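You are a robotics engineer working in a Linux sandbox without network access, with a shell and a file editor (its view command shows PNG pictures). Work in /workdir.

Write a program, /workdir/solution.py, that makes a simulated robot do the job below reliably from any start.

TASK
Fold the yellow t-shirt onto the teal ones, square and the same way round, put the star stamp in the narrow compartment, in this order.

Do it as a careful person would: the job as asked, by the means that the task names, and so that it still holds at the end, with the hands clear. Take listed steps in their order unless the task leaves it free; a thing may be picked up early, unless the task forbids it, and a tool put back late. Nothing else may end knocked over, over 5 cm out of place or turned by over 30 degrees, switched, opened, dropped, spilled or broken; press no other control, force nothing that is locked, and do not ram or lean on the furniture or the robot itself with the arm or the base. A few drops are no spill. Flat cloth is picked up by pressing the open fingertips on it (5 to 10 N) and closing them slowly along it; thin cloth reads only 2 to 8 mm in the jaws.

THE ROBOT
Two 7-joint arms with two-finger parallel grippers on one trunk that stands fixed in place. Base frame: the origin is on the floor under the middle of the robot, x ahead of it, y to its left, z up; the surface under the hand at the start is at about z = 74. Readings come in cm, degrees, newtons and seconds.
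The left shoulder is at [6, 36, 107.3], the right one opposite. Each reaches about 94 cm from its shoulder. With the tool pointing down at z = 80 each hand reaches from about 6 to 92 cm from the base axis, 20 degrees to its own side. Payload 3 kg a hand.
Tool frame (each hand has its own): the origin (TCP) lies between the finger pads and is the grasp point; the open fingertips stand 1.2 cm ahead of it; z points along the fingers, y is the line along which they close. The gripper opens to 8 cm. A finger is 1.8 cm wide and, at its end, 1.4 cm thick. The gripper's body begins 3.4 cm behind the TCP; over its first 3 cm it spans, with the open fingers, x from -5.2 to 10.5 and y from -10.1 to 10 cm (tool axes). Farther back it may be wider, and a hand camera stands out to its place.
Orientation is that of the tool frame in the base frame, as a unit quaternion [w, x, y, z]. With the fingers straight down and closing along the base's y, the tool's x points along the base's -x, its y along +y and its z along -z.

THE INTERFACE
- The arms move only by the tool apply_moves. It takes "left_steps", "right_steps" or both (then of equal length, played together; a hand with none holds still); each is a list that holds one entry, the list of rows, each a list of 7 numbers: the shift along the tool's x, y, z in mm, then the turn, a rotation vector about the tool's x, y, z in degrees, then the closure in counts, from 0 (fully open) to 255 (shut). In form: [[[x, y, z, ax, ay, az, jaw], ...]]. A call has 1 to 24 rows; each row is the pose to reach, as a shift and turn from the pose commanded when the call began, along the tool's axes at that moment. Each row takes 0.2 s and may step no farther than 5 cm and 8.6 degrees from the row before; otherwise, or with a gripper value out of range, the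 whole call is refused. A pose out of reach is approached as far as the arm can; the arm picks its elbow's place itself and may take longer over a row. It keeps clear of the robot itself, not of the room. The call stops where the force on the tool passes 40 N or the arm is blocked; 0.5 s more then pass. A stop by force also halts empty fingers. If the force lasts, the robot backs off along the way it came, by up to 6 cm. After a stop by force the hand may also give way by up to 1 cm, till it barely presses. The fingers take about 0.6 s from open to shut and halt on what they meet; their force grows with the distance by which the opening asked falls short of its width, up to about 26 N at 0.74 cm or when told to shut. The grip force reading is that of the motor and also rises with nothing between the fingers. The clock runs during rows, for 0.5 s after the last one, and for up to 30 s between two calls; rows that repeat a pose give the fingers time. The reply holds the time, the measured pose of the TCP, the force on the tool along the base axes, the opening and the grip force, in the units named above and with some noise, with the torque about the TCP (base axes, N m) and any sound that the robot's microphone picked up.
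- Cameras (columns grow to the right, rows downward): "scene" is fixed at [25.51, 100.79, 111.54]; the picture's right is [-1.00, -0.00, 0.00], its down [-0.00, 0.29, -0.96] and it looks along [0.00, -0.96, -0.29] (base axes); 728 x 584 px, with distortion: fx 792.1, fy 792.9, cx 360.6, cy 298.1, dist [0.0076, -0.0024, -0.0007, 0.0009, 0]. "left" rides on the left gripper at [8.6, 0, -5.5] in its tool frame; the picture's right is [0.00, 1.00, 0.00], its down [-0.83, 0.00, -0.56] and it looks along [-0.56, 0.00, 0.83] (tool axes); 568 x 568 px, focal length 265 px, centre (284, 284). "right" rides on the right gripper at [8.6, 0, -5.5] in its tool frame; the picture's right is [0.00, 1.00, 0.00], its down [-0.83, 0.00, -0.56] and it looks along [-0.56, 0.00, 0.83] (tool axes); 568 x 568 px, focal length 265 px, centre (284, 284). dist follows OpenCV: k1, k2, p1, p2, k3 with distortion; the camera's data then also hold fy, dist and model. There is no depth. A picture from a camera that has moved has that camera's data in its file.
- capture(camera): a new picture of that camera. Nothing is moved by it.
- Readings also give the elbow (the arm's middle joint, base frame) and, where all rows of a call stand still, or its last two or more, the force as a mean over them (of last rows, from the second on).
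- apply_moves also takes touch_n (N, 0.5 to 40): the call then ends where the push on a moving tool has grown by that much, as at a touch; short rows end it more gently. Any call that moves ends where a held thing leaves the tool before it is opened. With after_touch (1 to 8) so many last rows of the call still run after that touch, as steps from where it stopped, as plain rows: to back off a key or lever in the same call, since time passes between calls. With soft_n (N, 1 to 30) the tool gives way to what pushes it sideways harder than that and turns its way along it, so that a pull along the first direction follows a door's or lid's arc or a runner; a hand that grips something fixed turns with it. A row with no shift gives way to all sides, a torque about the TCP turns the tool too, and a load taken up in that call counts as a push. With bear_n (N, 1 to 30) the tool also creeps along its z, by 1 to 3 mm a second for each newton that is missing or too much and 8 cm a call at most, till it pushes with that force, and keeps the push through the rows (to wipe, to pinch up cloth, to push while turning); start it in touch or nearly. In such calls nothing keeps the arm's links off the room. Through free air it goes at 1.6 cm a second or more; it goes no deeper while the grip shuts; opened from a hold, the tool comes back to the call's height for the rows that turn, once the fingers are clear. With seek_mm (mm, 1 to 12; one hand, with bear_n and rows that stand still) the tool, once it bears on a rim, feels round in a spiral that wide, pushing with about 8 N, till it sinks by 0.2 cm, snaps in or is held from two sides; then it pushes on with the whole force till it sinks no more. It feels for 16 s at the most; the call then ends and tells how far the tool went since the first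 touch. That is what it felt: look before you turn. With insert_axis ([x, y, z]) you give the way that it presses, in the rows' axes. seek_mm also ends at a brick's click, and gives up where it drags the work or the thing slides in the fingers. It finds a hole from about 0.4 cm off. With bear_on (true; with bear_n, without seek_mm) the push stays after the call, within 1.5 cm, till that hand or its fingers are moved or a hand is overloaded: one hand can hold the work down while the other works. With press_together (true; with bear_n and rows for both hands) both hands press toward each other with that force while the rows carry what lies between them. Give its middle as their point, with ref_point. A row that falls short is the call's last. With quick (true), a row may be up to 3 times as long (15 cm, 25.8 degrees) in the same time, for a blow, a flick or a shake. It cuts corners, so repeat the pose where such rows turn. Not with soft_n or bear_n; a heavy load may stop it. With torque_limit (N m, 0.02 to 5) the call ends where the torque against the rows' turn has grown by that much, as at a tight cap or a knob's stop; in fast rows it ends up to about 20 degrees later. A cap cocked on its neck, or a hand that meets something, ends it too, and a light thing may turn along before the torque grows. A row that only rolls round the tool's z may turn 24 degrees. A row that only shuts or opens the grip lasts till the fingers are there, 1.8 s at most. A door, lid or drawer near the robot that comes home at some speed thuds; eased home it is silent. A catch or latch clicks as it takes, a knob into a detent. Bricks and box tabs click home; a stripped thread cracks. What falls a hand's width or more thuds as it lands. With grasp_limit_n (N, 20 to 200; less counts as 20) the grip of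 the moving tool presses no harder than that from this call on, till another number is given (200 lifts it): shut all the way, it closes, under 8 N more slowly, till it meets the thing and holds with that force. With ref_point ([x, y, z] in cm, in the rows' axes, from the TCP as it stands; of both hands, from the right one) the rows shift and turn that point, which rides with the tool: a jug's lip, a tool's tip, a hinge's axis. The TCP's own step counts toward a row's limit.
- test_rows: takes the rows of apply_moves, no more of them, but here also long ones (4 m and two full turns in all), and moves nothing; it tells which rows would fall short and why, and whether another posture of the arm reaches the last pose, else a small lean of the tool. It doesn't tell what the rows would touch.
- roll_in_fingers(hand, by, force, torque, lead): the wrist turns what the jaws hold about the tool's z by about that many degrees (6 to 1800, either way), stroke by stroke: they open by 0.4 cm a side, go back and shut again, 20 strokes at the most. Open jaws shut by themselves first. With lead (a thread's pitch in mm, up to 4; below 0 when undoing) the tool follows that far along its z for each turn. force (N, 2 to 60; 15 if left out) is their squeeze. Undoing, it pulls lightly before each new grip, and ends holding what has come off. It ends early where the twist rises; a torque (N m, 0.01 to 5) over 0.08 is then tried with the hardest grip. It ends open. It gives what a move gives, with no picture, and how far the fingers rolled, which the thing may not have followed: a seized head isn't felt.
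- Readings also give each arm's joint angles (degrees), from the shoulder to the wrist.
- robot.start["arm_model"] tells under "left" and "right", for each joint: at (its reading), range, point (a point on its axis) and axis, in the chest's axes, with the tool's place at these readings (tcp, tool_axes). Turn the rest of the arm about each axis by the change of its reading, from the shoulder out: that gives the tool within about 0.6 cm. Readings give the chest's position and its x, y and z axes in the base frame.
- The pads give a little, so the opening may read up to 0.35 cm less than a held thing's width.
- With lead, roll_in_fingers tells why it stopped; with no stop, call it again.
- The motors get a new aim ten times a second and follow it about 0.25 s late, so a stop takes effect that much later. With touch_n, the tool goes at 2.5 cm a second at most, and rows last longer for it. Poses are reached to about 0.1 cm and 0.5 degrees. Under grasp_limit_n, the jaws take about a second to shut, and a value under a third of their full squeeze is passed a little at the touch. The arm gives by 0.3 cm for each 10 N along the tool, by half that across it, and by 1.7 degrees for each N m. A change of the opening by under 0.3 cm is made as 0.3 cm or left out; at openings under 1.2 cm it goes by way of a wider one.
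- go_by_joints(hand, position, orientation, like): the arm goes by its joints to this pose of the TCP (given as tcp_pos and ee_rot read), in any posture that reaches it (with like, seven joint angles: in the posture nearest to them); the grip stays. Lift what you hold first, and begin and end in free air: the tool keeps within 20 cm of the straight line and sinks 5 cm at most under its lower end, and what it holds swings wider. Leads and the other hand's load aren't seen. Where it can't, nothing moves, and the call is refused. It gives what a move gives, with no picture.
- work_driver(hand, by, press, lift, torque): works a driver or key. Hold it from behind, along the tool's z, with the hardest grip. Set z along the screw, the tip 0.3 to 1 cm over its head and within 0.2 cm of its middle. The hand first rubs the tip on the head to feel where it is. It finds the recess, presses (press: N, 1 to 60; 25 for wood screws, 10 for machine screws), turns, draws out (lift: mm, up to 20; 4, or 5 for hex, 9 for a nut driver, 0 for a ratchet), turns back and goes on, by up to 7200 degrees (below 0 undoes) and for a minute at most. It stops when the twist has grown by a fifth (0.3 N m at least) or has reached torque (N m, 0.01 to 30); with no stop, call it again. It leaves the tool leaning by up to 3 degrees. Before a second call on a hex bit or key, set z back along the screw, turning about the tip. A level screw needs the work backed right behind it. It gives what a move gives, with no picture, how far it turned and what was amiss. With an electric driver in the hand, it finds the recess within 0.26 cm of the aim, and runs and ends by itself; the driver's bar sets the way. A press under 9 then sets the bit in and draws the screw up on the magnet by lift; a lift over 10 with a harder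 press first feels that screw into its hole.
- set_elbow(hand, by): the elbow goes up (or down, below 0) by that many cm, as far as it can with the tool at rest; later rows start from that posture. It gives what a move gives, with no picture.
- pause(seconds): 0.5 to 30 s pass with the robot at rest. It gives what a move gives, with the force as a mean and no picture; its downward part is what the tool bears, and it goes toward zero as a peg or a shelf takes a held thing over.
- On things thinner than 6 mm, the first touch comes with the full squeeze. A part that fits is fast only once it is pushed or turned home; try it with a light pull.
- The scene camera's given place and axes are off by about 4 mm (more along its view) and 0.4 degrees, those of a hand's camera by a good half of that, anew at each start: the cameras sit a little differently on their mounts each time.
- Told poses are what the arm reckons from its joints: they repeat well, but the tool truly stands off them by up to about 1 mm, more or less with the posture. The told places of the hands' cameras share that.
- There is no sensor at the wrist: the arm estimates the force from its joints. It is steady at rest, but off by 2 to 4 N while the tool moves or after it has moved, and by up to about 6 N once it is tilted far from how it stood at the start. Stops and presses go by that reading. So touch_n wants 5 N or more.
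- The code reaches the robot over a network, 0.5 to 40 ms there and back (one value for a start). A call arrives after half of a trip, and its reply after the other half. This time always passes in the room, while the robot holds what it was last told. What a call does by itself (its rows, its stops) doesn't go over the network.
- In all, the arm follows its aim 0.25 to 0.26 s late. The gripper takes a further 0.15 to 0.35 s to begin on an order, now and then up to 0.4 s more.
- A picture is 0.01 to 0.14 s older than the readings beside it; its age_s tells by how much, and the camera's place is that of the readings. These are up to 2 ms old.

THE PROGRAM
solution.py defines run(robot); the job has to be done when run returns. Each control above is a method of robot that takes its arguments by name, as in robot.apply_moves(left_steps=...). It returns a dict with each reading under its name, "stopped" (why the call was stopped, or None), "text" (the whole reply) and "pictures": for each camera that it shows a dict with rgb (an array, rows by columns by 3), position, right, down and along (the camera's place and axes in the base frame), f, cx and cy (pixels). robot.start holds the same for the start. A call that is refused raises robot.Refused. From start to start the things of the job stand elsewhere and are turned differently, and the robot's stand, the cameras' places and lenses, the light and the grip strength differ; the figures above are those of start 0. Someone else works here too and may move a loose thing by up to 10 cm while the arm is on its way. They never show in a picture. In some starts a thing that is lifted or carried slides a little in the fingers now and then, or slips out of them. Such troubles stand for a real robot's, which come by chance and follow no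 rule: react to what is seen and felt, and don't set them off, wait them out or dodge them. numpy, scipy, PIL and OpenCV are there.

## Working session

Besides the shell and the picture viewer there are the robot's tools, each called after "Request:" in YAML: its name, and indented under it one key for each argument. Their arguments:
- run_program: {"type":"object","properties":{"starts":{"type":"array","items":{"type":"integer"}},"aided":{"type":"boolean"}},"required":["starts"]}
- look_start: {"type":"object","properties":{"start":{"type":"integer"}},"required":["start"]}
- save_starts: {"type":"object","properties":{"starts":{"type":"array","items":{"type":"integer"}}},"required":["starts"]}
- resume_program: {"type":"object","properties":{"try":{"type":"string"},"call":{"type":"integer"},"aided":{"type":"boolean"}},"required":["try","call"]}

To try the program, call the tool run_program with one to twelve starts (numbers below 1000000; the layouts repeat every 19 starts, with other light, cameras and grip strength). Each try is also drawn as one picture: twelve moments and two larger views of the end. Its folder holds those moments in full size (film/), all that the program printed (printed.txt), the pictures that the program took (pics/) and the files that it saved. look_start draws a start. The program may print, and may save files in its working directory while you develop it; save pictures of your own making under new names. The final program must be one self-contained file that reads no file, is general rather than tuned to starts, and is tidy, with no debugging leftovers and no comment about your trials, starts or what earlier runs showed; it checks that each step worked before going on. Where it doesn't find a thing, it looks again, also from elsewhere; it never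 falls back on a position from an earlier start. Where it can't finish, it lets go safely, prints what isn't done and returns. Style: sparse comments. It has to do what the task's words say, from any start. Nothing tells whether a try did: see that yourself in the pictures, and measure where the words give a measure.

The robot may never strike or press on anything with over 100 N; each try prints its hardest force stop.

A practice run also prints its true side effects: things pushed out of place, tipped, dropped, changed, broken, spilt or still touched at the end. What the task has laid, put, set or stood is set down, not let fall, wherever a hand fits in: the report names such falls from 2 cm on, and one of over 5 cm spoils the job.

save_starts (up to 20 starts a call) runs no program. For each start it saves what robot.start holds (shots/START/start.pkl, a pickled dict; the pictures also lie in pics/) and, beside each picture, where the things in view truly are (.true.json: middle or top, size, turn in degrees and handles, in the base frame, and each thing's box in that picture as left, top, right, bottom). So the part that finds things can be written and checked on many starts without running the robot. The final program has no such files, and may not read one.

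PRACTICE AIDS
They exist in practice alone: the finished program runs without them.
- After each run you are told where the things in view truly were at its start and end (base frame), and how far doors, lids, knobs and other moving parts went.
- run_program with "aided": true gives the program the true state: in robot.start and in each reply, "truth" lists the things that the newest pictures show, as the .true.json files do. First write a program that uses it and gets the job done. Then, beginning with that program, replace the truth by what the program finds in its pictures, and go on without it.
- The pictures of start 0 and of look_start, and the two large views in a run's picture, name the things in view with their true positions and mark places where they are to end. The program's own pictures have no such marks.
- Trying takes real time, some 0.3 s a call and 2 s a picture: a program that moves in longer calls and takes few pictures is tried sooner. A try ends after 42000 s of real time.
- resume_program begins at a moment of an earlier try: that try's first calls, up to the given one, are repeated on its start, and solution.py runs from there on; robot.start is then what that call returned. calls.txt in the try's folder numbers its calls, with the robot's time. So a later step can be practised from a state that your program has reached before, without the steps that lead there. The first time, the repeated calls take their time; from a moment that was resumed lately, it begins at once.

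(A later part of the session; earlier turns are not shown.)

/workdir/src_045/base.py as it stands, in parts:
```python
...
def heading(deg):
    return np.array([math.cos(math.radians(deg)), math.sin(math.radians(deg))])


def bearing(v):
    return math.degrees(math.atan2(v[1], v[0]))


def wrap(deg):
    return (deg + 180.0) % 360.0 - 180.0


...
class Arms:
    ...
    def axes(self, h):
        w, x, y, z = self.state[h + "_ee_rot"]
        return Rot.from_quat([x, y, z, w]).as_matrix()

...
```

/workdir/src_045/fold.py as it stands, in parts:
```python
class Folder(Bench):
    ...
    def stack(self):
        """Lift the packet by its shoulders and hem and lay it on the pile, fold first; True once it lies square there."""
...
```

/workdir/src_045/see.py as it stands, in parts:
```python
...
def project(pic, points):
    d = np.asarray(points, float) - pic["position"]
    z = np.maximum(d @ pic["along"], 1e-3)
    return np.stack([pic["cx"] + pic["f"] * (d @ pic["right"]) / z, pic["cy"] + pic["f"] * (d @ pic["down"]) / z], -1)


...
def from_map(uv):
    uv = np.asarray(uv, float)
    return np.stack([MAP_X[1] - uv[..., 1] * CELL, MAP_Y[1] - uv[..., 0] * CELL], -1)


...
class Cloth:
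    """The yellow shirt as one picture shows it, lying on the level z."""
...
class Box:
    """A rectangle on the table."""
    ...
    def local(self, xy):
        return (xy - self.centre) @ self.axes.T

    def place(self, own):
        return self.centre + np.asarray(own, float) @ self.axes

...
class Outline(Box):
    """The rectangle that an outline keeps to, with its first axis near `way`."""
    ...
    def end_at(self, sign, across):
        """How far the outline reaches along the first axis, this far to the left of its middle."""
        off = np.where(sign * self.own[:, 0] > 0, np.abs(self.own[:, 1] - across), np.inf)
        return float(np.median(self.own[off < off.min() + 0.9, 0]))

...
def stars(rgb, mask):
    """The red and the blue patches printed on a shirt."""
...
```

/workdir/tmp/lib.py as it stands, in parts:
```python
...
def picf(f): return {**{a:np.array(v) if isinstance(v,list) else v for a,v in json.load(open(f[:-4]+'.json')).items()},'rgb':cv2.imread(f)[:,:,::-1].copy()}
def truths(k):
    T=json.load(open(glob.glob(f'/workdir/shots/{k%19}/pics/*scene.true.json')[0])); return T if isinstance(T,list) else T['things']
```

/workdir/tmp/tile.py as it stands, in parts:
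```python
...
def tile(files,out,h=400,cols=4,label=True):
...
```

Request:
run_program:
  starts: [148,149,150,151,152,153,154,155,156,157,158,159]
  aided: false

```text
start 148: the program ran to its end; ended at 374 s after 170 calls; force stops 0; side effects: none; picture: runs/045_start148/film.png
truly, at the start (base frame, cm): yellow t-shirt middle [72.7, -46.4, 76.2], its own corners (two of the hem, then the upper outer ends) [[67.1, -46.7, 74.3], [73.3, -46.0, 74.2], [73.4, -53.4, 74.1], [73.0, -34.1, 74.2]], the middle of its top edge [78.2, -44.9, 74.2], 22% lying open; star stamp middle [36.8, 44.3, 77.1], turned -116.0 degrees; narrow compartment top [38.8, 18.8, 74.5], turned -76.0 degrees; folded teal t-shirt middle [54.3, 22.3, 77.6], turned -76.0 degrees; folded teal t-shirt middle [55.0, 23.1, 75.5], turned -77.0 degrees; shirt tray middle [51.3, 21.8, 74.8], turned -76.0 degrees
truly, at the end (base frame, cm): yellow t-shirt middle [53.3, 21.6, 79.9], its own corners (two of the hem, then the upper outer ends) [[60.9, 25.8, 79.9], [61.4, 22.1, 79.6], [54.9, 25.0, 80.7], [52.3, 23.9, 79.1]], the middle of its top edge [63.2, 26.0, 78.8], 27% lying open; star stamp middle [38.7, 18.6, 77.6], turned -81.0 degrees; narrow compartment top [38.8, 18.8, 74.5], turned -76.0 degrees; folded teal t-shirt middle [54.3, 22.3, 77.6], turned -76.0 degrees; towel middle [63.4, 69.0, 76.4], its own corners [[58.9, 81.5, 74.1], [69.0, 70.8, 74.1], [51.9, 60.8, 74.5], [66.0, 79.9, 76.7]], 16% lying open; folded teal t-shirt middle [55.0, 23.1, 75.5], turned -77.0 degrees; shirt tray middle [51.3, 21.8, 74.8], turned -76.0 degrees

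start 149: the program ran to its end; ended at 517 s after 230 calls; force stops 0; side effects: none; picture: runs/045_start149/film.png
truly, at the start (base frame, cm): yellow t-shirt middle [80.6, -44.7, 76.2], its own corners (two of the hem, then the upper outer ends) [[76.0, -47.7, 74.3], [81.0, -44.0, 74.2], [84.8, -50.3, 74.1], [74.5, -34.0, 74.2]], the middle of its top edge [84.6, -40.5, 74.2], 22% lying open; star stamp middle [47.4, 41.6, 77.1], turned -106.0 degrees; narrow compartment top [47.4, 17.1, 74.5], turned -84.0 degrees; folded teal t-shirt middle [63.2, 18.7, 77.6], turned -83.0 degrees; shirt tray middle [60.1, 18.6, 74.8], turned -84.0 degrees; folded teal t-shirt middle [64.1, 19.4, 75.5], turned -84.0 degrees
truly, at the end (base frame, cm): yellow t-shirt middle [63.1, 19.1, 79.8], its own corners (two of the hem, then the upper outer ends) [[72.4, 23.5, 79.6], [73.7, 19.6, 79.4], [62.9, 23.6, 80.0], [60.1, 18.9, 79.1]], the middle of its top edge [74.0, 19.7, 79.9], 27% lying open; star stamp middle [47.7, 17.0, 77.6], turned -85.0 degrees; narrow compartment top [47.4, 17.1, 74.5], turned -84.0 degrees; folded teal t-shirt middle [63.2, 18.7, 77.6], turned -83.0 degrees; folded teal t-shirt middle [64.1, 19.4, 75.5], turned -84.0 degrees; shirt tray middle [60.1, 18.6, 74.8], turned -84.0 degrees
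Trying again: the shirt has been moved
Trying again: the shirt has been moved

start 150: the program ran to its end; ended at 439 s after 197 calls; force stops 0; side effects: none; picture: runs/045_start150/film.png
truly, at the start (base frame, cm): yellow t-shirt middle [63.6, -55.7, 76.2], its own corners (two of the hem, then the upper outer ends) [[58.2, -57.0, 74.3], [64.1, -55.2, 74.2], [65.6, -62.4, 74.1], [61.5, -43.6, 74.2]], the middle of its top edge [68.8, -53.1, 74.2], 22% lying open; star stamp middle [35.8, 41.0, 77.1], turned -108.0 degrees; narrow compartment top [32.6, 18.4, 74.5], turned -79.0 degrees; folded teal t-shirt middle [48.2, 21.2, 77.6], turned -79.0 degrees; folded teal t-shirt middle [49.0, 22.0, 75.5], turned -80.0 degrees; shirt tray middle [45.2, 20.8, 74.8], turned -79.0 degrees
truly, at the end (base frame, cm): yellow t-shirt middle [47.2, 20.8, 79.9], its own corners (two of the hem, then the upper outer ends) [[55.5, 23.7, 80.3], [55.8, 21.9, 79.4], [49.8, 25.8, 80.3], [47.1, 22.9, 79.1]], the middle of its top edge [57.6, 24.6, 78.8], 27% lying open; star stamp middle [32.6, 18.6, 77.6], turned -75.0 degrees; narrow compartment top [32.6, 18.4, 74.5], turned -79.0 degrees; towel middle [58.4, 64.0, 76.4], its own corners [[53.9, 76.5, 74.1], [63.9, 65.8, 74.1], [46.9, 55.8, 74.5], [61.0, 75.0, 76.7]], 16% lying open; folded teal t-shirt middle [48.3, 21.2, 77.6], turned -79.0 degrees; folded teal t-shirt middle [49.0, 22.0, 75.5], turned -80.0 degrees; shirt tray middle [45.2, 20.8, 74.8], turned -79.0 degrees

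start 151: the program ran to its end; ended at 431 s after 194 calls; force stops 0; side effects: none; picture: runs/045_start151/film.png
truly, at the start (base frame, cm): yellow t-shirt middle [65.0, -44.1, 76.2], its own corners (two of the hem, then the upper outer ends) [[59.5, -44.4, 74.3], [65.6, -43.7, 74.2], [65.8, -51.1, 74.1], [65.1, -31.8, 74.2]], the middle of its top edge [70.6, -42.5, 74.2], 22% lying open; star stamp middle [31.0, 47.5, 77.1], turned -102.0 degrees; narrow compartment top [33.2, 31.9, 74.5], turned -94.0 degrees; folded teal t-shirt middle [49.1, 30.6, 77.6], turned -93.0 degrees; folded teal t-shirt middle [49.7, 30.4, 75.5], turned -94.0 degrees; shirt tray middle [46.0, 31.0, 74.8], turned -94.0 degrees
truly, at the end (base frame, cm): yellow t-shirt middle [48.6, 30.5, 79.8], its own corners (two of the hem, then the upper outer ends) [[57.2, 31.6, 79.3], [58.3, 26.4, 79.0], [48.8, 33.1, 80.7], [52.3, 34.2, 81.3]], the middle of its top edge [60.0, 29.7, 78.8], 28% lying open; star stamp middle [33.6, 31.9, 77.6], turned -94.0 degrees; narrow compartment top [33.2, 31.9, 74.5], turned -94.0 degrees; folded teal t-shirt middle [49.1, 30.6, 77.6], turned -93.0 degrees; folded teal t-shirt middle [49.8, 30.4, 75.5], turned -94.0 degrees; shirt tray middle [46.0, 31.0, 74.8], turned -94.0 degrees

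start 152: the program ran to its end; ended at 423 s after 186 calls; force stops 0; side effects: none; picture: runs/045_start152/film.png
truly, at the start (base frame, cm): yellow t-shirt middle [67.3, -50.1, 76.2], its own corners (two of the hem, then the upper outer ends) [[62.6, -53.1, 74.3], [67.6, -49.5, 74.2], [71.4, -55.8, 74.1], [61.4, -39.3, 74.2]], the middle of its top edge [71.4, -46.0, 74.2], 22% lying open; star stamp middle [35.5, 46.5, 77.1], turned -88.0 degrees; narrow compartment top [37.0, 21.1, 74.5], turned -90.0 degrees; folded teal t-shirt middle [53.0, 20.9, 77.6], turned -90.0 degrees; folded teal t-shirt middle [53.6, 21.0, 75.5], turned -91.0 degrees; shirt tray middle [49.9, 21.1, 74.8], turned -90.0 degrees
truly, at the end (base frame, cm): yellow t-shirt middle [52.3, 20.6, 79.8], its own corners (two of the hem, then the upper outer ends) [[61.3, 21.3, 79.4], [62.2, 18.5, 79.7], [53.2, 24.7, 80.0], [54.4, 16.1, 79.6]], the middle of its top edge [63.3, 21.3, 78.8], 27% lying open; star stamp middle [37.4, 21.1, 77.6], turned -92.0 degrees; narrow compartment top [37.0, 21.1, 74.5], turned -90.0 degrees; folded teal t-shirt middle [53.0, 20.9, 77.6], turned -90.0 degrees; folded teal t-shirt middle [53.6, 21.0, 75.5], turned -91.0 degrees; shirt tray middle [49.9, 21.1, 74.8], turned -90.0 degrees

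start 153: the program ran to its end; ended at 417 s after 184 calls; force stops 0; side effects: none; picture: runs/045_start153/film.png
truly, at the start (base frame, cm): yellow t-shirt middle [71.2, -41.3, 76.2], its own corners (two of the hem, then the upper outer ends) [[67.0, -44.9, 74.3], [71.5, -40.7, 74.2], [76.1, -46.4, 74.1], [63.9, -31.5, 74.2]], the middle of its top edge [74.7, -36.7, 74.2], 22% lying open; star stamp middle [40.9, 49.8, 77.1], turned -118.0 degrees; narrow compartment top [39.7, 26.4, 74.5], turned -106.0 degrees; folded teal t-shirt middle [55.0, 21.9, 77.6], turned -105.0 degrees; folded teal t-shirt middle [55.6, 21.6, 75.5], turned -106.0 degrees; shirt tray middle [52.1, 22.9, 74.8], turned -106.0 degrees
truly, at the end (base frame, cm): yellow t-shirt middle [54.3, 21.5, 79.8], its own corners (two of the hem, then the upper outer ends) [[63.5, 21.6, 79.2], [63.3, 16.0, 79.9], [56.9, 23.3, 80.0], [52.5, 19.8, 79.1]], the middle of its top edge [65.2, 20.9, 78.8], 27% lying open; star stamp middle [39.6, 26.3, 77.6], turned -106.0 degrees; narrow compartment top [39.7, 26.4, 74.5], turned -106.0 degrees; folded teal t-shirt middle [55.0, 21.9, 77.6], turned -105.0 degrees; folded teal t-shirt middle [55.6, 21.5, 75.5], turned -106.0 degrees; shirt tray middle [52.1, 22.9, 74.8], turned -106.0 degrees

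start 154: the program ran to its end; ended at 460 s after 203 calls; force stops 0; side effects: none; picture: runs/045_start154/film.png
truly, at the start (base frame, cm): yellow t-shirt middle [59.6, -49.4, 76.2], its own corners (two of the hem, then the upper outer ends) [[55.3, -53.0, 74.3], [59.8, -48.7, 74.2], [64.4, -54.5, 74.1], [52.2, -39.5, 74.2]], the middle of its top edge [63.0, -44.8, 74.2], 22% lying open; star stamp middle [33.5, 40.4, 77.1], turned -100.0 degrees; narrow compartment top [35.5, 18.1, 74.5], turned -109.0 degrees; folded teal t-shirt middle [50.4, 12.6, 77.6], turned -109.0 degrees; folded teal t-shirt middle [51.0, 12.5, 75.5], turned -110.0 degrees; shirt tray middle [47.6, 13.8, 74.8], turned -109.0 degrees
truly, at the end (base frame, cm): yellow t-shirt middle [49.4, 13.0, 79.7], its own corners (two of the hem, then the upper outer ends) [[59.8, 13.2, 79.0], [57.6, 9.1, 79.8], [52.1, 14.6, 79.6], [49.4, 7.6, 79.6]], the middle of its top edge [60.8, 10.4, 78.9], 29% lying open; star stamp middle [35.6, 18.1, 77.6], turned -109.0 degrees; narrow compartment top [35.5, 18.1, 74.5], turned -109.0 degrees; folded teal t-shirt middle [50.5, 12.6, 77.6], turned -109.0 degrees; folded teal t-shirt middle [51.0, 12.5, 75.5], turned -110.0 degrees; shirt tray middle [47.6, 13.8, 74.8], turned -109.0 degrees

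start 155: the program ran to its end; ended at 389 s after 173 calls; force stops 0; side effects: none; picture: runs/045_start155/film.png
truly, at the start (base frame, cm): yellow t-shirt middle [63.2, -49.6, 76.2], its own corners (two of the hem, then the upper outer ends) [[58.2, -52.0, 74.3], [63.6, -49.0, 74.2], [66.6, -55.7, 74.1], [58.6, -38.2, 74.2]], the middle of its top edge [67.7, -46.0, 74.2], 22% lying open; star stamp middle [32.0, 45.9, 77.1], turned -84.0 degrees; narrow compartment top [31.7, 24.3, 74.5], turned -91.0 degrees; folded teal t-shirt middle [47.6, 23.9, 77.6], turned -90.0 degrees; folded teal t-shirt middle [48.3, 23.9, 75.5], turned -91.0 degrees; shirt tray middle [44.5, 24.1, 74.8], turned -91.0 degrees
truly, at the end (base frame, cm): yellow t-shirt middle [46.5, 23.9, 79.7], its own corners (two of the hem, then the upper outer ends) [[56.4, 25.8, 80.1], [57.9, 21.0, 79.6], [50.0, 26.6, 81.3], [45.6, 25.9, 79.4]], the middle of its top edge [57.1, 25.2, 80.3], 28% lying open; star stamp middle [31.5, 24.2, 77.6], turned -92.0 degrees; narrow compartment top [31.7, 24.3, 74.5], turned -91.0 degrees; towel middle [58.4, 69.0, 76.4], its own corners [[53.9, 81.5, 74.1], [63.9, 70.8, 74.1], [46.9, 60.8, 74.5], [61.0, 80.0, 76.7]], 16% lying open; folded teal t-shirt middle [47.6, 23.9, 77.6], turned -90.0 degrees; folded teal t-shirt middle [48.3, 23.9, 75.5], turned -91.0 degrees; shirt tray middle [44.5, 24.1, 74.8], turned -91.0 degrees

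start 156: the program ran to its end; ended at 889 s after 373 calls; force stops 0; side effects: none; picture: runs/045_start156/film.png
truly, at the start (base frame, cm): yellow t-shirt middle [74.8, -48.6, 76.2], its own corners (two of the hem, then the upper outer ends) [[70.7, -52.4, 74.3], [75.0, -47.9, 74.2], [79.8, -53.5, 74.1], [67.0, -39.1, 74.1]], the middle of its top edge [78.0, -43.8, 74.2], 22% lying open; star stamp middle [42.1, 45.1, 77.1], turned -115.0 degrees; narrow compartment top [44.1, 15.2, 74.5], turned -72.0 degrees; folded teal t-shirt middle [59.4, 19.9, 77.6], turned -72.0 degrees; folded teal t-shirt middle [60.0, 20.4, 75.5], turned -73.0 degrees; shirt tray middle [56.4, 19.1, 74.8], turned -72.0 degrees
truly, at the end (base frame, cm): yellow t-shirt middle [59.5, 19.0, 79.8], its own corners (two of the hem, then the upper outer ends) [[68.2, 24.3, 79.7], [69.5, 21.1, 79.5], [60.2, 23.1, 79.9], [63.6, 14.3, 79.6]], the middle of its top edge [68.9, 24.5, 80.0], 27% lying open; star stamp middle [44.3, 15.5, 77.6], turned -74.0 degrees; narrow compartment top [44.1, 15.2, 74.5], turned -72.0 degrees; towel middle [68.4, 69.0, 76.4], its own corners [[63.9, 81.5, 74.1], [74.0, 70.8, 74.1], [56.9, 60.8, 74.5], [71.0, 79.9, 76.7]], 16% lying open; folded teal t-shirt middle [59.4, 19.9, 77.6], turned -72.0 degrees; folded teal t-shirt middle [60.0, 20.3, 75.5], turned -73.0 degrees; shirt tray middle [56.4, 19.1, 74.8], turned -72.0 degrees
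Trying again: the pinch caught no cloth
Trying again: the pinch caught no cloth
Trying again: the shirt does not lie flat
Trying again: the shirt is not folded square

start 157: the program ran to its end; ended at 1145 s after 497 calls; force stops 0; side effects: none; picture: runs/045_start157/film.png
truly, at the start (base frame, cm): yellow t-shirt middle [59.7, -41.5, 76.2], its own corners (two of the hem, then the upper outer ends) [[54.2, -42.8, 74.3], [60.2, -41.1, 74.2], [61.6, -48.3, 74.1], [57.8, -29.4, 74.2]], the middle of its top edge [64.9, -39.1, 74.2], 22% lying open; star stamp middle [34.2, 44.0, 77.1], turned -90.0 degrees; narrow compartment top [34.5, 18.4, 74.5], turned -72.0 degrees; folded teal t-shirt middle [49.7, 23.2, 77.6], turned -71.0 degrees; folded teal t-shirt middle [50.4, 23.6, 75.5], turned -72.0 degrees; shirt tray middle [46.7, 22.4, 74.8], turned -72.0 degrees
truly, at the end (base frame, cm): yellow t-shirt middle [49.4, 23.1, 79.9], its own corners (two of the hem, then the upper outer ends) [[57.8, 27.7, 79.2], [56.6, 25.5, 79.7], [49.9, 27.5, 80.1], [53.1, 19.6, 79.5]], the middle of its top edge [60.2, 26.7, 78.8], 28% lying open; star stamp middle [35.2, 18.3, 77.6], turned -77.0 degrees; narrow compartment top [34.6, 18.4, 74.5], turned -72.0 degrees; folded teal t-shirt middle [49.8, 23.2, 77.6], turned -71.0 degrees; folded teal t-shirt middle [50.4, 23.6, 75.5], turned -72.0 degrees; shirt tray middle [46.8, 22.4, 74.8], turned -72.0 degrees
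Trying again: the shirt is not folded square
Trying again: the stamp has been moved

start 158: the program ran to its end; ended at 447 s after 203 calls; force stops 0; side effects: none; picture: runs/045_start158/film.png
truly, at the start (base frame, cm): yellow t-shirt middle [76.4, -55.8, 76.2], its own corners (two of the hem, then the upper outer ends) [[71.5, -58.4, 74.3], [76.8, -55.2, 74.2], [80.1, -61.8, 74.1], [71.4, -44.6, 74.2]], the middle of its top edge [80.8, -52.0, 74.2], 22% lying open; star stamp middle [43.2, 34.8, 77.1], turned -103.0 degrees; folded teal t-shirt middle [58.8, 13.4, 77.6], turned -86.0 degrees; folded teal t-shirt middle [59.7, 13.8, 75.5], turned -87.0 degrees; shirt tray middle [55.7, 13.4, 74.8], turned -87.0 degrees
truly, at the end (base frame, cm): yellow t-shirt middle [57.9, 13.1, 79.7], its own corners (two of the hem, then the upper outer ends) [[66.6, 15.9, 80.1], [66.8, 11.0, 79.3], [60.2, 17.8, 80.5], [60.8, 8.6, 79.5]], the middle of its top edge [69.0, 15.5, 79.1], 27% lying open; star stamp middle [42.7, 12.5, 77.6], turned -88.0 degrees; narrow compartment top [42.9, 12.6, 74.5], turned -87.0 degrees; towel middle [68.4, 59.0, 76.4], its own corners [[63.9, 71.5, 74.1], [74.0, 60.8, 74.1], [56.9, 50.8, 74.5], [71.0, 69.9, 76.7]], 16% lying open; folded teal t-shirt middle [58.8, 13.4, 77.6], turned -86.0 degrees; folded teal t-shirt middle [59.7, 13.8, 75.5], turned -87.0 degrees; shirt tray middle [55.7, 13.4, 74.8], turned -87.0 degrees

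start 159: the program ran to its end; ended at 430 s after 198 calls; force stops 0; side effects: none; picture: runs/045_start159/film.png
truly, at the start (base frame, cm): yellow t-shirt middle [61.3, -54.9, 76.2], its own corners (two of the hem, then the upper outer ends) [[56.4, -57.5, 74.3], [61.7, -54.3, 74.2], [64.9, -60.9, 74.1], [56.4, -43.6, 74.2]], the middle of its top edge [65.7, -51.1, 74.2], 22% lying open; star stamp middle [36.7, 34.8, 77.1], turned -88.0 degrees; narrow compartment top [35.9, 18.7, 74.5], turned -91.0 degrees; folded teal t-shirt middle [51.9, 18.1, 77.6], turned -91.0 degrees; folded teal t-shirt middle [52.5, 18.1, 75.5], turned -92.0 degrees; shirt tray middle [48.8, 18.4, 74.8], turned -91.0 degrees
truly, at the end (base frame, cm): yellow t-shirt middle [51.5, 18.2, 79.8], its own corners (two of the hem, then the upper outer ends) [[60.8, 18.8, 79.8], [61.2, 15.0, 79.3], [55.4, 21.4, 80.3], [50.6, 19.9, 79.2]], the middle of its top edge [62.8, 18.9, 79.1], 26% lying open; star stamp middle [36.0, 18.9, 77.6], turned -93.0 degrees; narrow compartment top [35.9, 18.7, 74.5], turned -91.0 degrees; folded teal t-shirt middle [51.9, 18.1, 77.6], turned -91.0 degrees; folded teal t-shirt middle [52.5, 18.1, 75.5], turned -92.0 degrees; shirt tray middle [48.8, 18.4, 74.8], turned -91.0 degrees
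```

```bash
cd /workdir; ls runs/045_start148 runs/045_start148/film; ls runs/045_start148/pics | tail -12; cat tmp/tile.py; cat tmp/lib.py; cat tmp/m1.py
```

```text
runs/045_start148:
calls.txt
film
film.png
pics
printed.txt
solution.py

runs/045_start148/film:
00_0s.png
01_17s.png
02_46s.png
03_67s.png
04_94s.png
05_116s.png
06_149s.png
07_179s.png
08_224s.png
09_263s.png
10_331s.png
11_374s.png
186_scene.json
186_scene.png
188_left.json
188_left.png
190_left.json
190_left.png
193_left.json
193_left.png
202_left.json
202_left.png
204_left.json
204_left.png
import sys,cv2,numpy as np,os
def tile(files,out,h=400,cols=4,label=True):
    ims=[]
    for f in files:
        im=cv2.imread(f) if isinstance(f,str) else f
        im=cv2.resize(im,(int(im.shape[1]*h/im.shape[0]),h),interpolation=cv2.INTER_AREA if im.shape[0]>h else cv2.INTER_CUBIC)
        if label and isinstance(f,str): cv2.putText(im,os.path.basename(f)[:-4],(3,14),0,0.45,(0,0,255),1)
        ims.append(im)
    rows=[np.hstack(ims[i:i+cols]) for i in range(0,len(ims),cols)]
    w=max(r.shape[1] for r in rows)
    cv2.imwrite(out,np.vstack([np.pad(r,((0,0),(0,w-r.shape[1]),(0,0))) for r in rows]))
if __name__=='__main__':
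    tile(sys.argv[3:],'/workdir/tmp/t.png',int(sys.argv[1]),int(sys.argv[2]))
import sys,glob,pickle,re,json
src=''.join(open(f'/workdir/src/{m}.py').read() for m in 'base see shape stamp_see act fold stamp job'.split())
src='\n'.join(l for l in src.split('\n') if not l.rstrip().endswith('#DBG'))
exec(src)
def load(f): return pickle.load(open(f,'rb'))
def picf(f): return {**{a:np.array(v) if isinstance(v,list) else v for a,v in json.load(open(f[:-4]+'.json')).items()},'rgb':cv2.imread(f)[:,:,::-1].copy()}
def truths(k):
    T=json.load(open(glob.glob(f'/workdir/shots/{k%19}/pics/*scene.true.json')[0])); return T if isinstance(T,list) else T['things']
exec(open('/workdir/tmp/lib.py').read())
for d in sorted(sum((glob.glob(f'/workdir/runs/{r}*') for r in sys.argv[1:]),[])):
    L=open(d+'/log.txt').read()
    if 'on pile' not in L: continue
    st=int(d.split('start')[1]); k=st%19
    T=json.load(open(glob.glob(f'/workdir/shots/{k}/pics/*scene.true.json')[0]))
    T=T if isinstance(T,list) else T['things']
    teal=max((t for t in T if 'teal' in t['name']),key=lambda t:t['centre'][2])
    box=Box(teal['centre'][:2],teal['yaw']+90,teal['size'][1::-1])
    for f in sorted(glob.glob(d+'/v*box.pkl')):
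        pic,t=load(f)
        if not t or t['centre'][2]<78.5: continue
        c=box.local(np.array(t['corners'])[:,:2]); 
        e=box.local(Cloth(pic,80.3).edge)
        print(st,'corners',c.round(1).tolist(),'seen',e.min(0).round(1),e.max(0).round(1),'neck',box.local(np.array(t['neck'][:2])).round(1),'top',t['top_z'])
print(teal)
```

View /workdir/runs/045_start148/film.png

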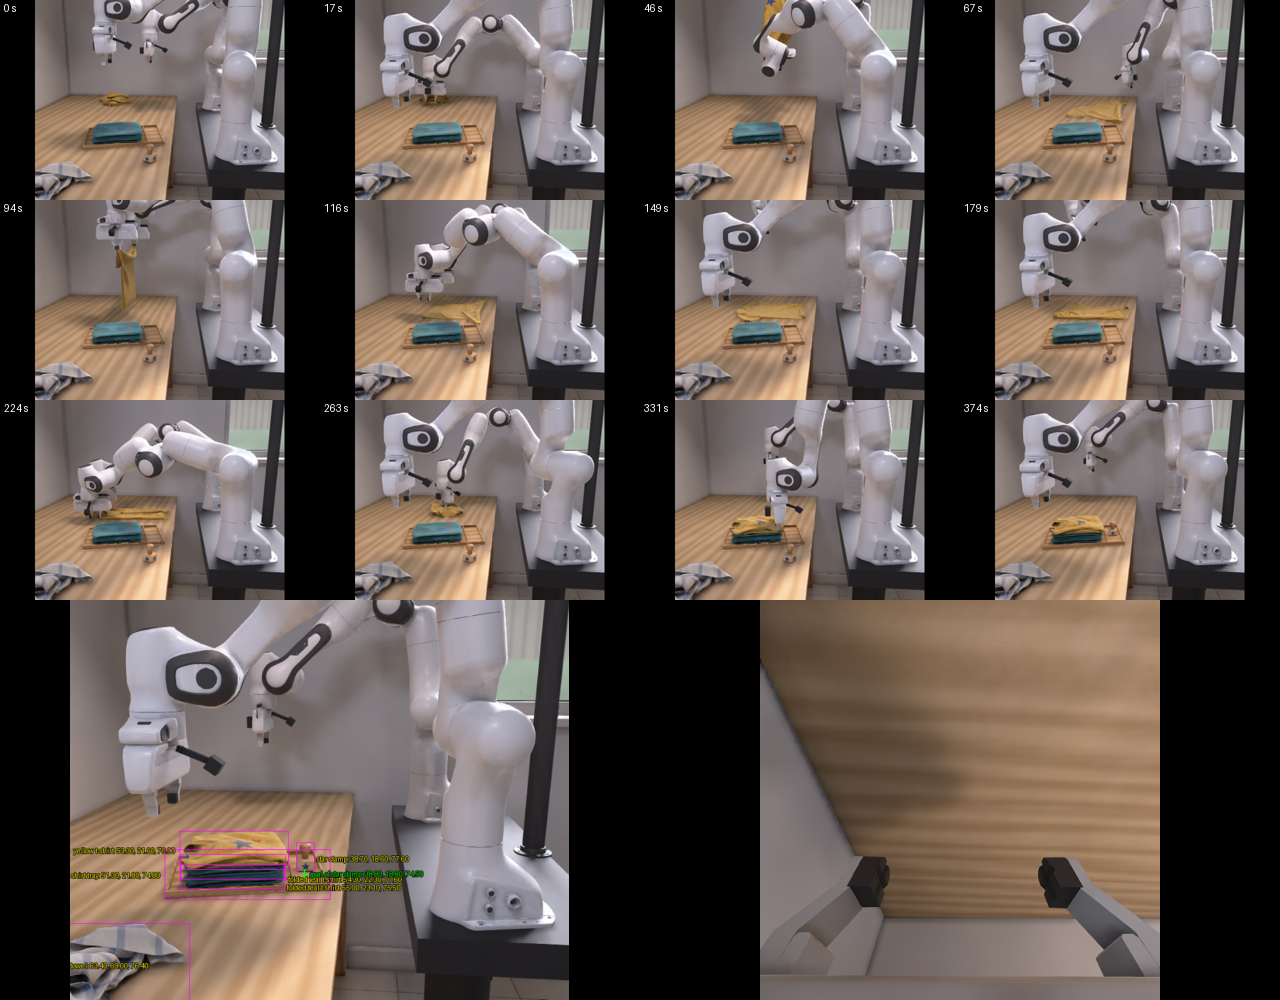

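```bash
cd /workdir && cat > tmp/m2.py <<'E'
exec(open('/workdir/tmp/lib.py').read())
sys.path.insert(0,'/workdir/tmp'); from tile import tile
ims=[];raw=[]
for d in sorted(sum((glob.glob(f'/workdir/runs/{r}*') for r in sys.argv[1:]),[])):
    st=int(d.split('start')[1]); T=truths(st)
    teal=max((t for t in T if 'teal' in t['name']),key=lambda t:t['centre'][2])
    box=Box(teal['centre'][:2],teal['yaw']+90,teal['size'][1::-1])
    best=None
    for f in sorted(glob.glob(d+'/pics/*_left.png')+glob.glob(d+'/pics/*_right.png'),key=lambda f:-int(f.split('/')[-1].split('_')[0])):
        pic=picf(f)
        if 114<pic['position'][2]<125:
            c=Cloth(pic,80.3)
            if c.found and c.whole and np.linalg.norm(c.centre-box.centre)<5: best=f,pic,c;break
    if not best: print(st,'none');continue
    f,pic,c=best
    e=box.local(c.edge); o=Outline(c.edge,box.axes[0])
    red,blue=stars(c.rgb,c.mask)
    star=box.local(from_map(blue[0][0])) if blue else None
    print(st,f.split('/')[-1],'beyond teal edges (fold,collar,right,left)',np.r_[-e[:,0].min()-box.size[0]/2,e[:,0].max()-box.size[0]/2,-e[:,1].min()-box.size[1]/2,e[:,1].max()-box.size[1]/2].round(1),
      'size',o.size.round(1),'turn %.0f'%wrap(o.turn-box.turn),'bulge',o.bulge.round(1),'star',None if star is None else star.round(1))
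    g=np.stack(np.meshgrid(np.arange(17,-17,-.085),np.arange(17,-17,-.085),indexing='ij'),-1)
    uv=project(pic,np.dstack([box.place(g),np.full(g.shape[:2],80.3)])).astype(np.float32)
    im=cv2.remap(pic['rgb'][:,:,::-1].copy(),uv[...,0],uv[...,1],cv2.INTER_CUBIC)
    a,b=((17-box.size/2)/.085).astype(int),((17+box.size/2)/.085).astype(int)
    cv2.rectangle(im,(a[1],a[0]),(b[1],b[0]),(255,0,0),1); cv2.putText(im,str(st),(4,20),0,0.7,(0,0,255),2)
    ims.append(im)
print(box.size)
tile(ims,'/workdir/tmp/t.png',400,4)
E
python3 tmp/m2.py 045
```

```text
148 183_left.png beyond teal edges (fold,collar,right,left) [ 0.2 -1.   1.5 -0.4] size [20.6 18.7] turn 3 bulge [1.5 0.5] star [-2.2  0.8]
149 249_left.png beyond teal edges (fold,collar,right,left) [-1.6  1.1 -0.   0.2] size [20.1 18.5] turn 4 bulge [1.3 0.2] star [-0.7 -0.8]
150 212_left.png beyond teal edges (fold,collar,right,left) [-0.  -0.4  0.3  0.2] size [20.8 18. ] turn 4 bulge [1.  0.2] star [-1.6  0.1]
151 209_left.png beyond teal edges (fold,collar,right,left) [-1.2  0.1  0.9  0.3] size [20.7 19.1] turn 3 bulge [0.8 0.5] star [-1.2  0.3]
152 199_left.png beyond teal edges (fold,collar,right,left) [-0.9 -0.   0.6 -0.7] size [20.9 18.2] turn 2 bulge [0.8 0.3] star [-1.   0.4]
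153 196_left.png beyond teal edges (fold,collar,right,left) [-0.7  0.4  1.3 -0.2] size [20.2 18.3] turn 8 bulge [1.1 0.3] star [-1.3  0.5]
154 215_left.png beyond teal edges (fold,collar,right,left) [-0.4 -0.3  0.5  0. ] size [20.9 18.8] turn 2 bulge [0.9 0.4] star [-1.8  1.4]
155 184_left.png beyond teal edges (fold,collar,right,left) [ 0.4 -0.9  0.1  0.2] size [20.8 18.5] turn 3 bulge [1.  0.6] star [-3.   1.1]
156 402_left.png beyond teal edges (fold,collar,right,left) [-0.9 -0.1  1.  -0.5] size [20.8 18.2] turn 4 bulge [0.9 0.3] star [-1.2  0.1]
157 493_left.png beyond teal edges (fold,collar,right,left) [-1.4 -0.   0.  -0.6] size [20.7 17.7] turn -0 bulge [0.5 0.3] star [-0.2 -0.1]
158 219_left.png beyond teal edges (fold,collar,right,left) [-0.5 -0.9 -0.1 -0.5] size [20.6 17.8] turn 1 bulge [0.9 0.3] star [-1.5  1.1]
159 213_left.png beyond teal edges (fold,collar,right,left) [-0.5  0.  -0.3 -0.2] size [21.  17.7] turn 2 bulge [0.9 0.4] star [-1.3  1.2]
[22.9 18.9]
```

View /workdir/tmp/t.png

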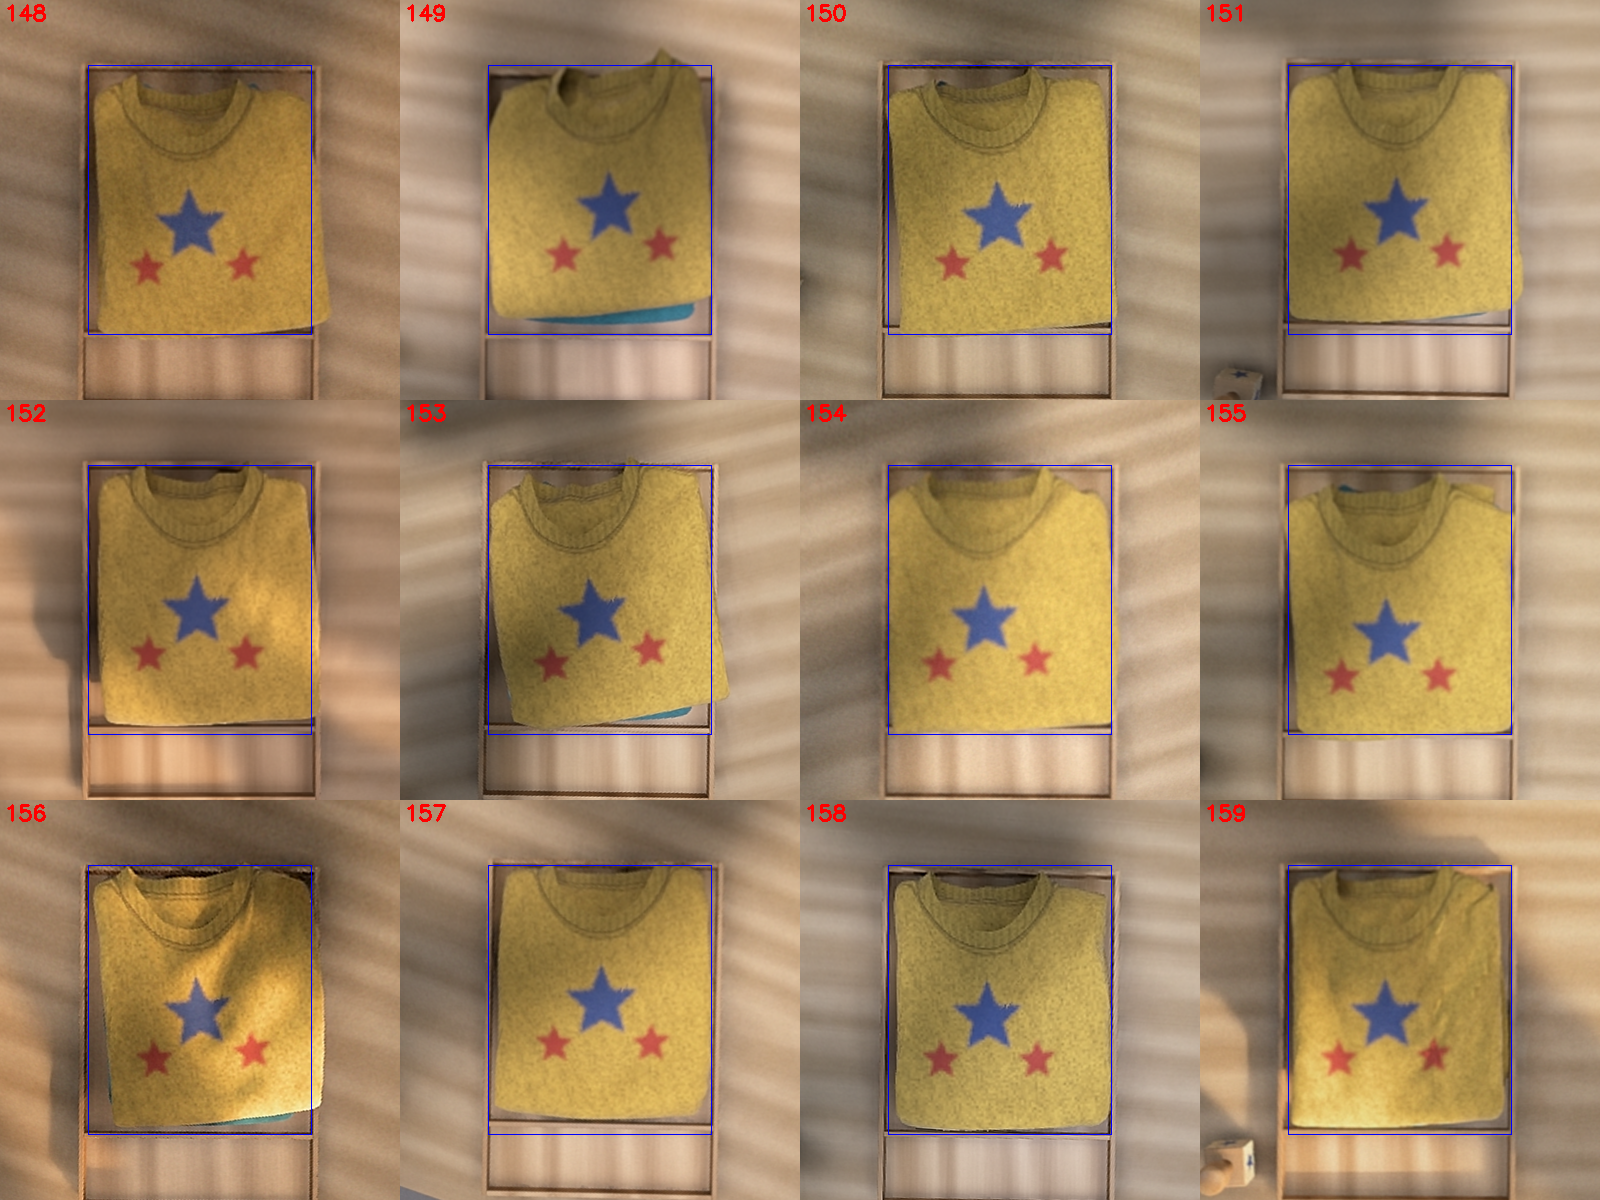

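```bash
cd /workdir && cat > tmp/m3.py <<'E'
exec(open('/workdir/tmp/lib.py').read())
sys.path.insert(0,'/workdir/tmp'); from tile import tile
def edges(c,o):
    own=o.own; r=[]
    m=(own[:,0]<-o.size[0]/2+2.5)&(np.abs(own[:,1])<6.5); r.append(-math.degrees(np.polyfit(own[m,1],own[m,0],1)[0]))
    for s in (1,-1):
        m=(s*own[:,1]>o.size[1]/2-2.5)&(np.abs(own[:,0])<7); r.append(math.degrees(np.polyfit(own[m,0],own[m,1],1)[0]))
    red,blue=stars(c.rgb,c.mask)
    if len(red)>1:
        p=o.local(from_map([red[0][0],red[1][0]])); p=p[np.argsort(p[:,1])]; r.append(wrap(bearing(p[1]-p[0])-90))
    return np.array(r)
ims=[]
for d in sorted(sum((glob.glob(f'/workdir/runs/{r}*') for r in sys.argv[1:]),[])):
    st=int(d.split('start')[1]); T=truths(st)
    teal=max((t for t in T if 'teal' in t['name']),key=lambda t:t['centre'][2])
    box=Box(teal['centre'][:2],teal['yaw']+90,teal['size'][1::-1])
    after=before=None
    for f in sorted(glob.glob(d+'/pics/*_left.png')+glob.glob(d+'/pics/*_right.png'),key=lambda f:-int(f.split('/')[-1].split('_')[0])):
        pic=picf(f)
        if after is None and 114<pic['position'][2]<125:
            c=Cloth(pic,80.3)
            if c.found and c.whole and np.linalg.norm(c.centre-box.centre)<5: after=f,pic,c
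        elif after and 110<pic['position'][2]<114 and 'right' in f:
            c=Cloth(pic,75.2)
            if c.found and c.whole: before=f,pic,c;break
    ob=Outline(before[2].edge,heading(0)); oa=Outline(after[2].edge,box.axes[0])
    print(st,'pile %.0f'%box.turn,'packet %.0f'%ob.turn,ob.size.round(1),'fold,L,R,stars before',edges(before[2],ob).round(1),'after',(edges(after[2],oa)+wrap(oa.turn-box.turn)).round(1),'shift',box.local(oa.centre).round(1), 'ends',[round(ob.end_at(1,s*(ob.size[1]/2-1.8)),1) for s in (1,-1)])
    g=np.stack(np.meshgrid(np.arange(17,-17,-.085),np.arange(17,-17,-.085),indexing='ij'),-1)
    uv=project(before[1],np.dstack([ob.place(g),np.full(g.shape[:2],75.2)])).astype(np.float32)
    im=cv2.remap(before[1]['rgb'][:,:,::-1].copy(),uv[...,0],uv[...,1],cv2.INTER_CUBIC)
    a,b=((17-box.size/2)/.085).astype(int),((17+box.size/2)/.085).astype(int)
    cv2.rectangle(im,(a[1],a[0]),(b[1],b[0]),(255,0,0),1); cv2.putText(im,str(st),(4,20),0,0.7,(0,0,255),2)
    ims.append(im)
tile(ims,'/workdir/tmp/t.png',300,4)
E
python3 tmp/m3.py 045; tail -40 runs/045_start153/calls.txt | cut -c1-200
```

```text
148 pile 14 packet -5 [20.4 18.5] fold,L,R,stars before [ 3.2 -0.2 -1.4 -1.3] after [3.2 2.2 5.7 2.1] shift [-1.  -0.7] ends [10.0, 9.5]
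149 pile 7 packet 5 [20.8 18.4] fold,L,R,stars before [ 2.9 -1.3 -1.   2.4] after [5.5 0.7 3.8 6.4] shift [0.7 0.2] ends [9.8, 10.5]
150 pile 11 packet -1 [20.7 17.7] fold,L,R,stars before [ 5.1  0.9 -2.3  1.1] after [5.  4.7 3.2 4.7] shift [-0.5 -0.2] ends [10.2, 9.7]
151 pile -3 packet 3 [20.8 18.7] fold,L,R,stars before [ 4.7 -1.7 -1.4  1.7] after [ 3.5 -0.5  5.8  2. ] shift [0.5 0. ] ends [10.0, 10.6]
152 pile 0 packet -3 [20.3 17.7] fold,L,R,stars before [ 2.6 -1.3 -0.8 -0.6] after [2.4 0.8 4.2 0.6] shift [ 0.2 -0.6] ends [10.0, 10.4]
153 pile -15 packet -2 [20.7 18.6] fold,L,R,stars before [ 4.4  1.  -2.3  4.3] after [8.8 6.9 7.3 9. ] shift [ 0.2 -0.4] ends [10.3, 10.0]
154 pile -19 packet -2 [21.  18.7] fold,L,R,stars before [ 2.4  0.1 -0.6  0.1] after [2.3 0.2 3.6 3.1] shift [-0.3 -0. ] ends [9.9, 9.4]
155 pile 0 packet -1 [20.8 18.5] fold,L,R,stars before [ 1.1  1.4 -4.4 -2.4] after [3.4 3.6 0.9 0.4] shift [-1.  -0.1] ends [10.0, 10.5]
156 pile 18 packet 1 [20.1 17.3] fold,L,R,stars before [ 2.4  0.6 -1.4  0.6] after [4.7 4.5 4.1 4.8] shift [ 0.3 -0.9] ends [9.8, 10.1]
157 pile 19 packet -1 [20.9 18.1] fold,L,R,stars before [ 3.8  1.  -1.8  1.5] after [-0.8 -0.5  0.6  0.5] shift [ 0.6 -0.3] ends [10.1, 10.0]
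158 pile 4 packet -3 [20.9 18.2] fold,L,R,stars before [ 1.4  0.2  2.1 -1.9] after [ 1.4 -0.7  3.7  0.2] shift [-0.5 -0.2] ends [10.8, 9.2]
159 pile -1 packet -6 [20.9 17.9] fold,L,R,stars before [ 4.8  0.1 -1.7  1.9] after [3.6 0.4 4.2 2.3] shift [-0.1  0.2] ends [9.5, 9.5]
145 335.3 s apply_moves
146 337.9 s apply_moves
147 341.0 s apply_moves
148 345.3 s apply_moves
149 345.4 s capture
150 349.1 s apply_moves
151 353.8 s apply_moves
152 357.9 s apply_moves
153 361.2 s apply_moves
154 364.7 s apply_moves
155 365.6 s apply_moves
156 367.0 s apply_moves
157 370.5 s apply_moves
158 371.2 s apply_moves
159 373.3 s apply_moves
160 373.4 s capture
161 375.2 s apply_moves
162 375.2 s capture
163 375.6 s capture
164 379.0 s apply_moves
165 379.0 s capture
166 383.0 s apply_moves
167 383.0 s capture
168 387.4 s apply_moves
169 387.5 s capture
170 388.9 s apply_moves
171 389.7 s apply_moves
172 389.7 s capture
173 391.7 s apply_moves
174 394.1 s apply_moves
175 397.6 s apply_moves
176 401.2 s apply_moves
177 403.4 s apply_moves
178 405.1 s apply_moves
179 406.6 s apply_moves
180 406.7 s capture
181 410.9 s apply_moves
182 410.9 s capture
183 415.7 s apply_moves
184 416.6 s apply_moves
```

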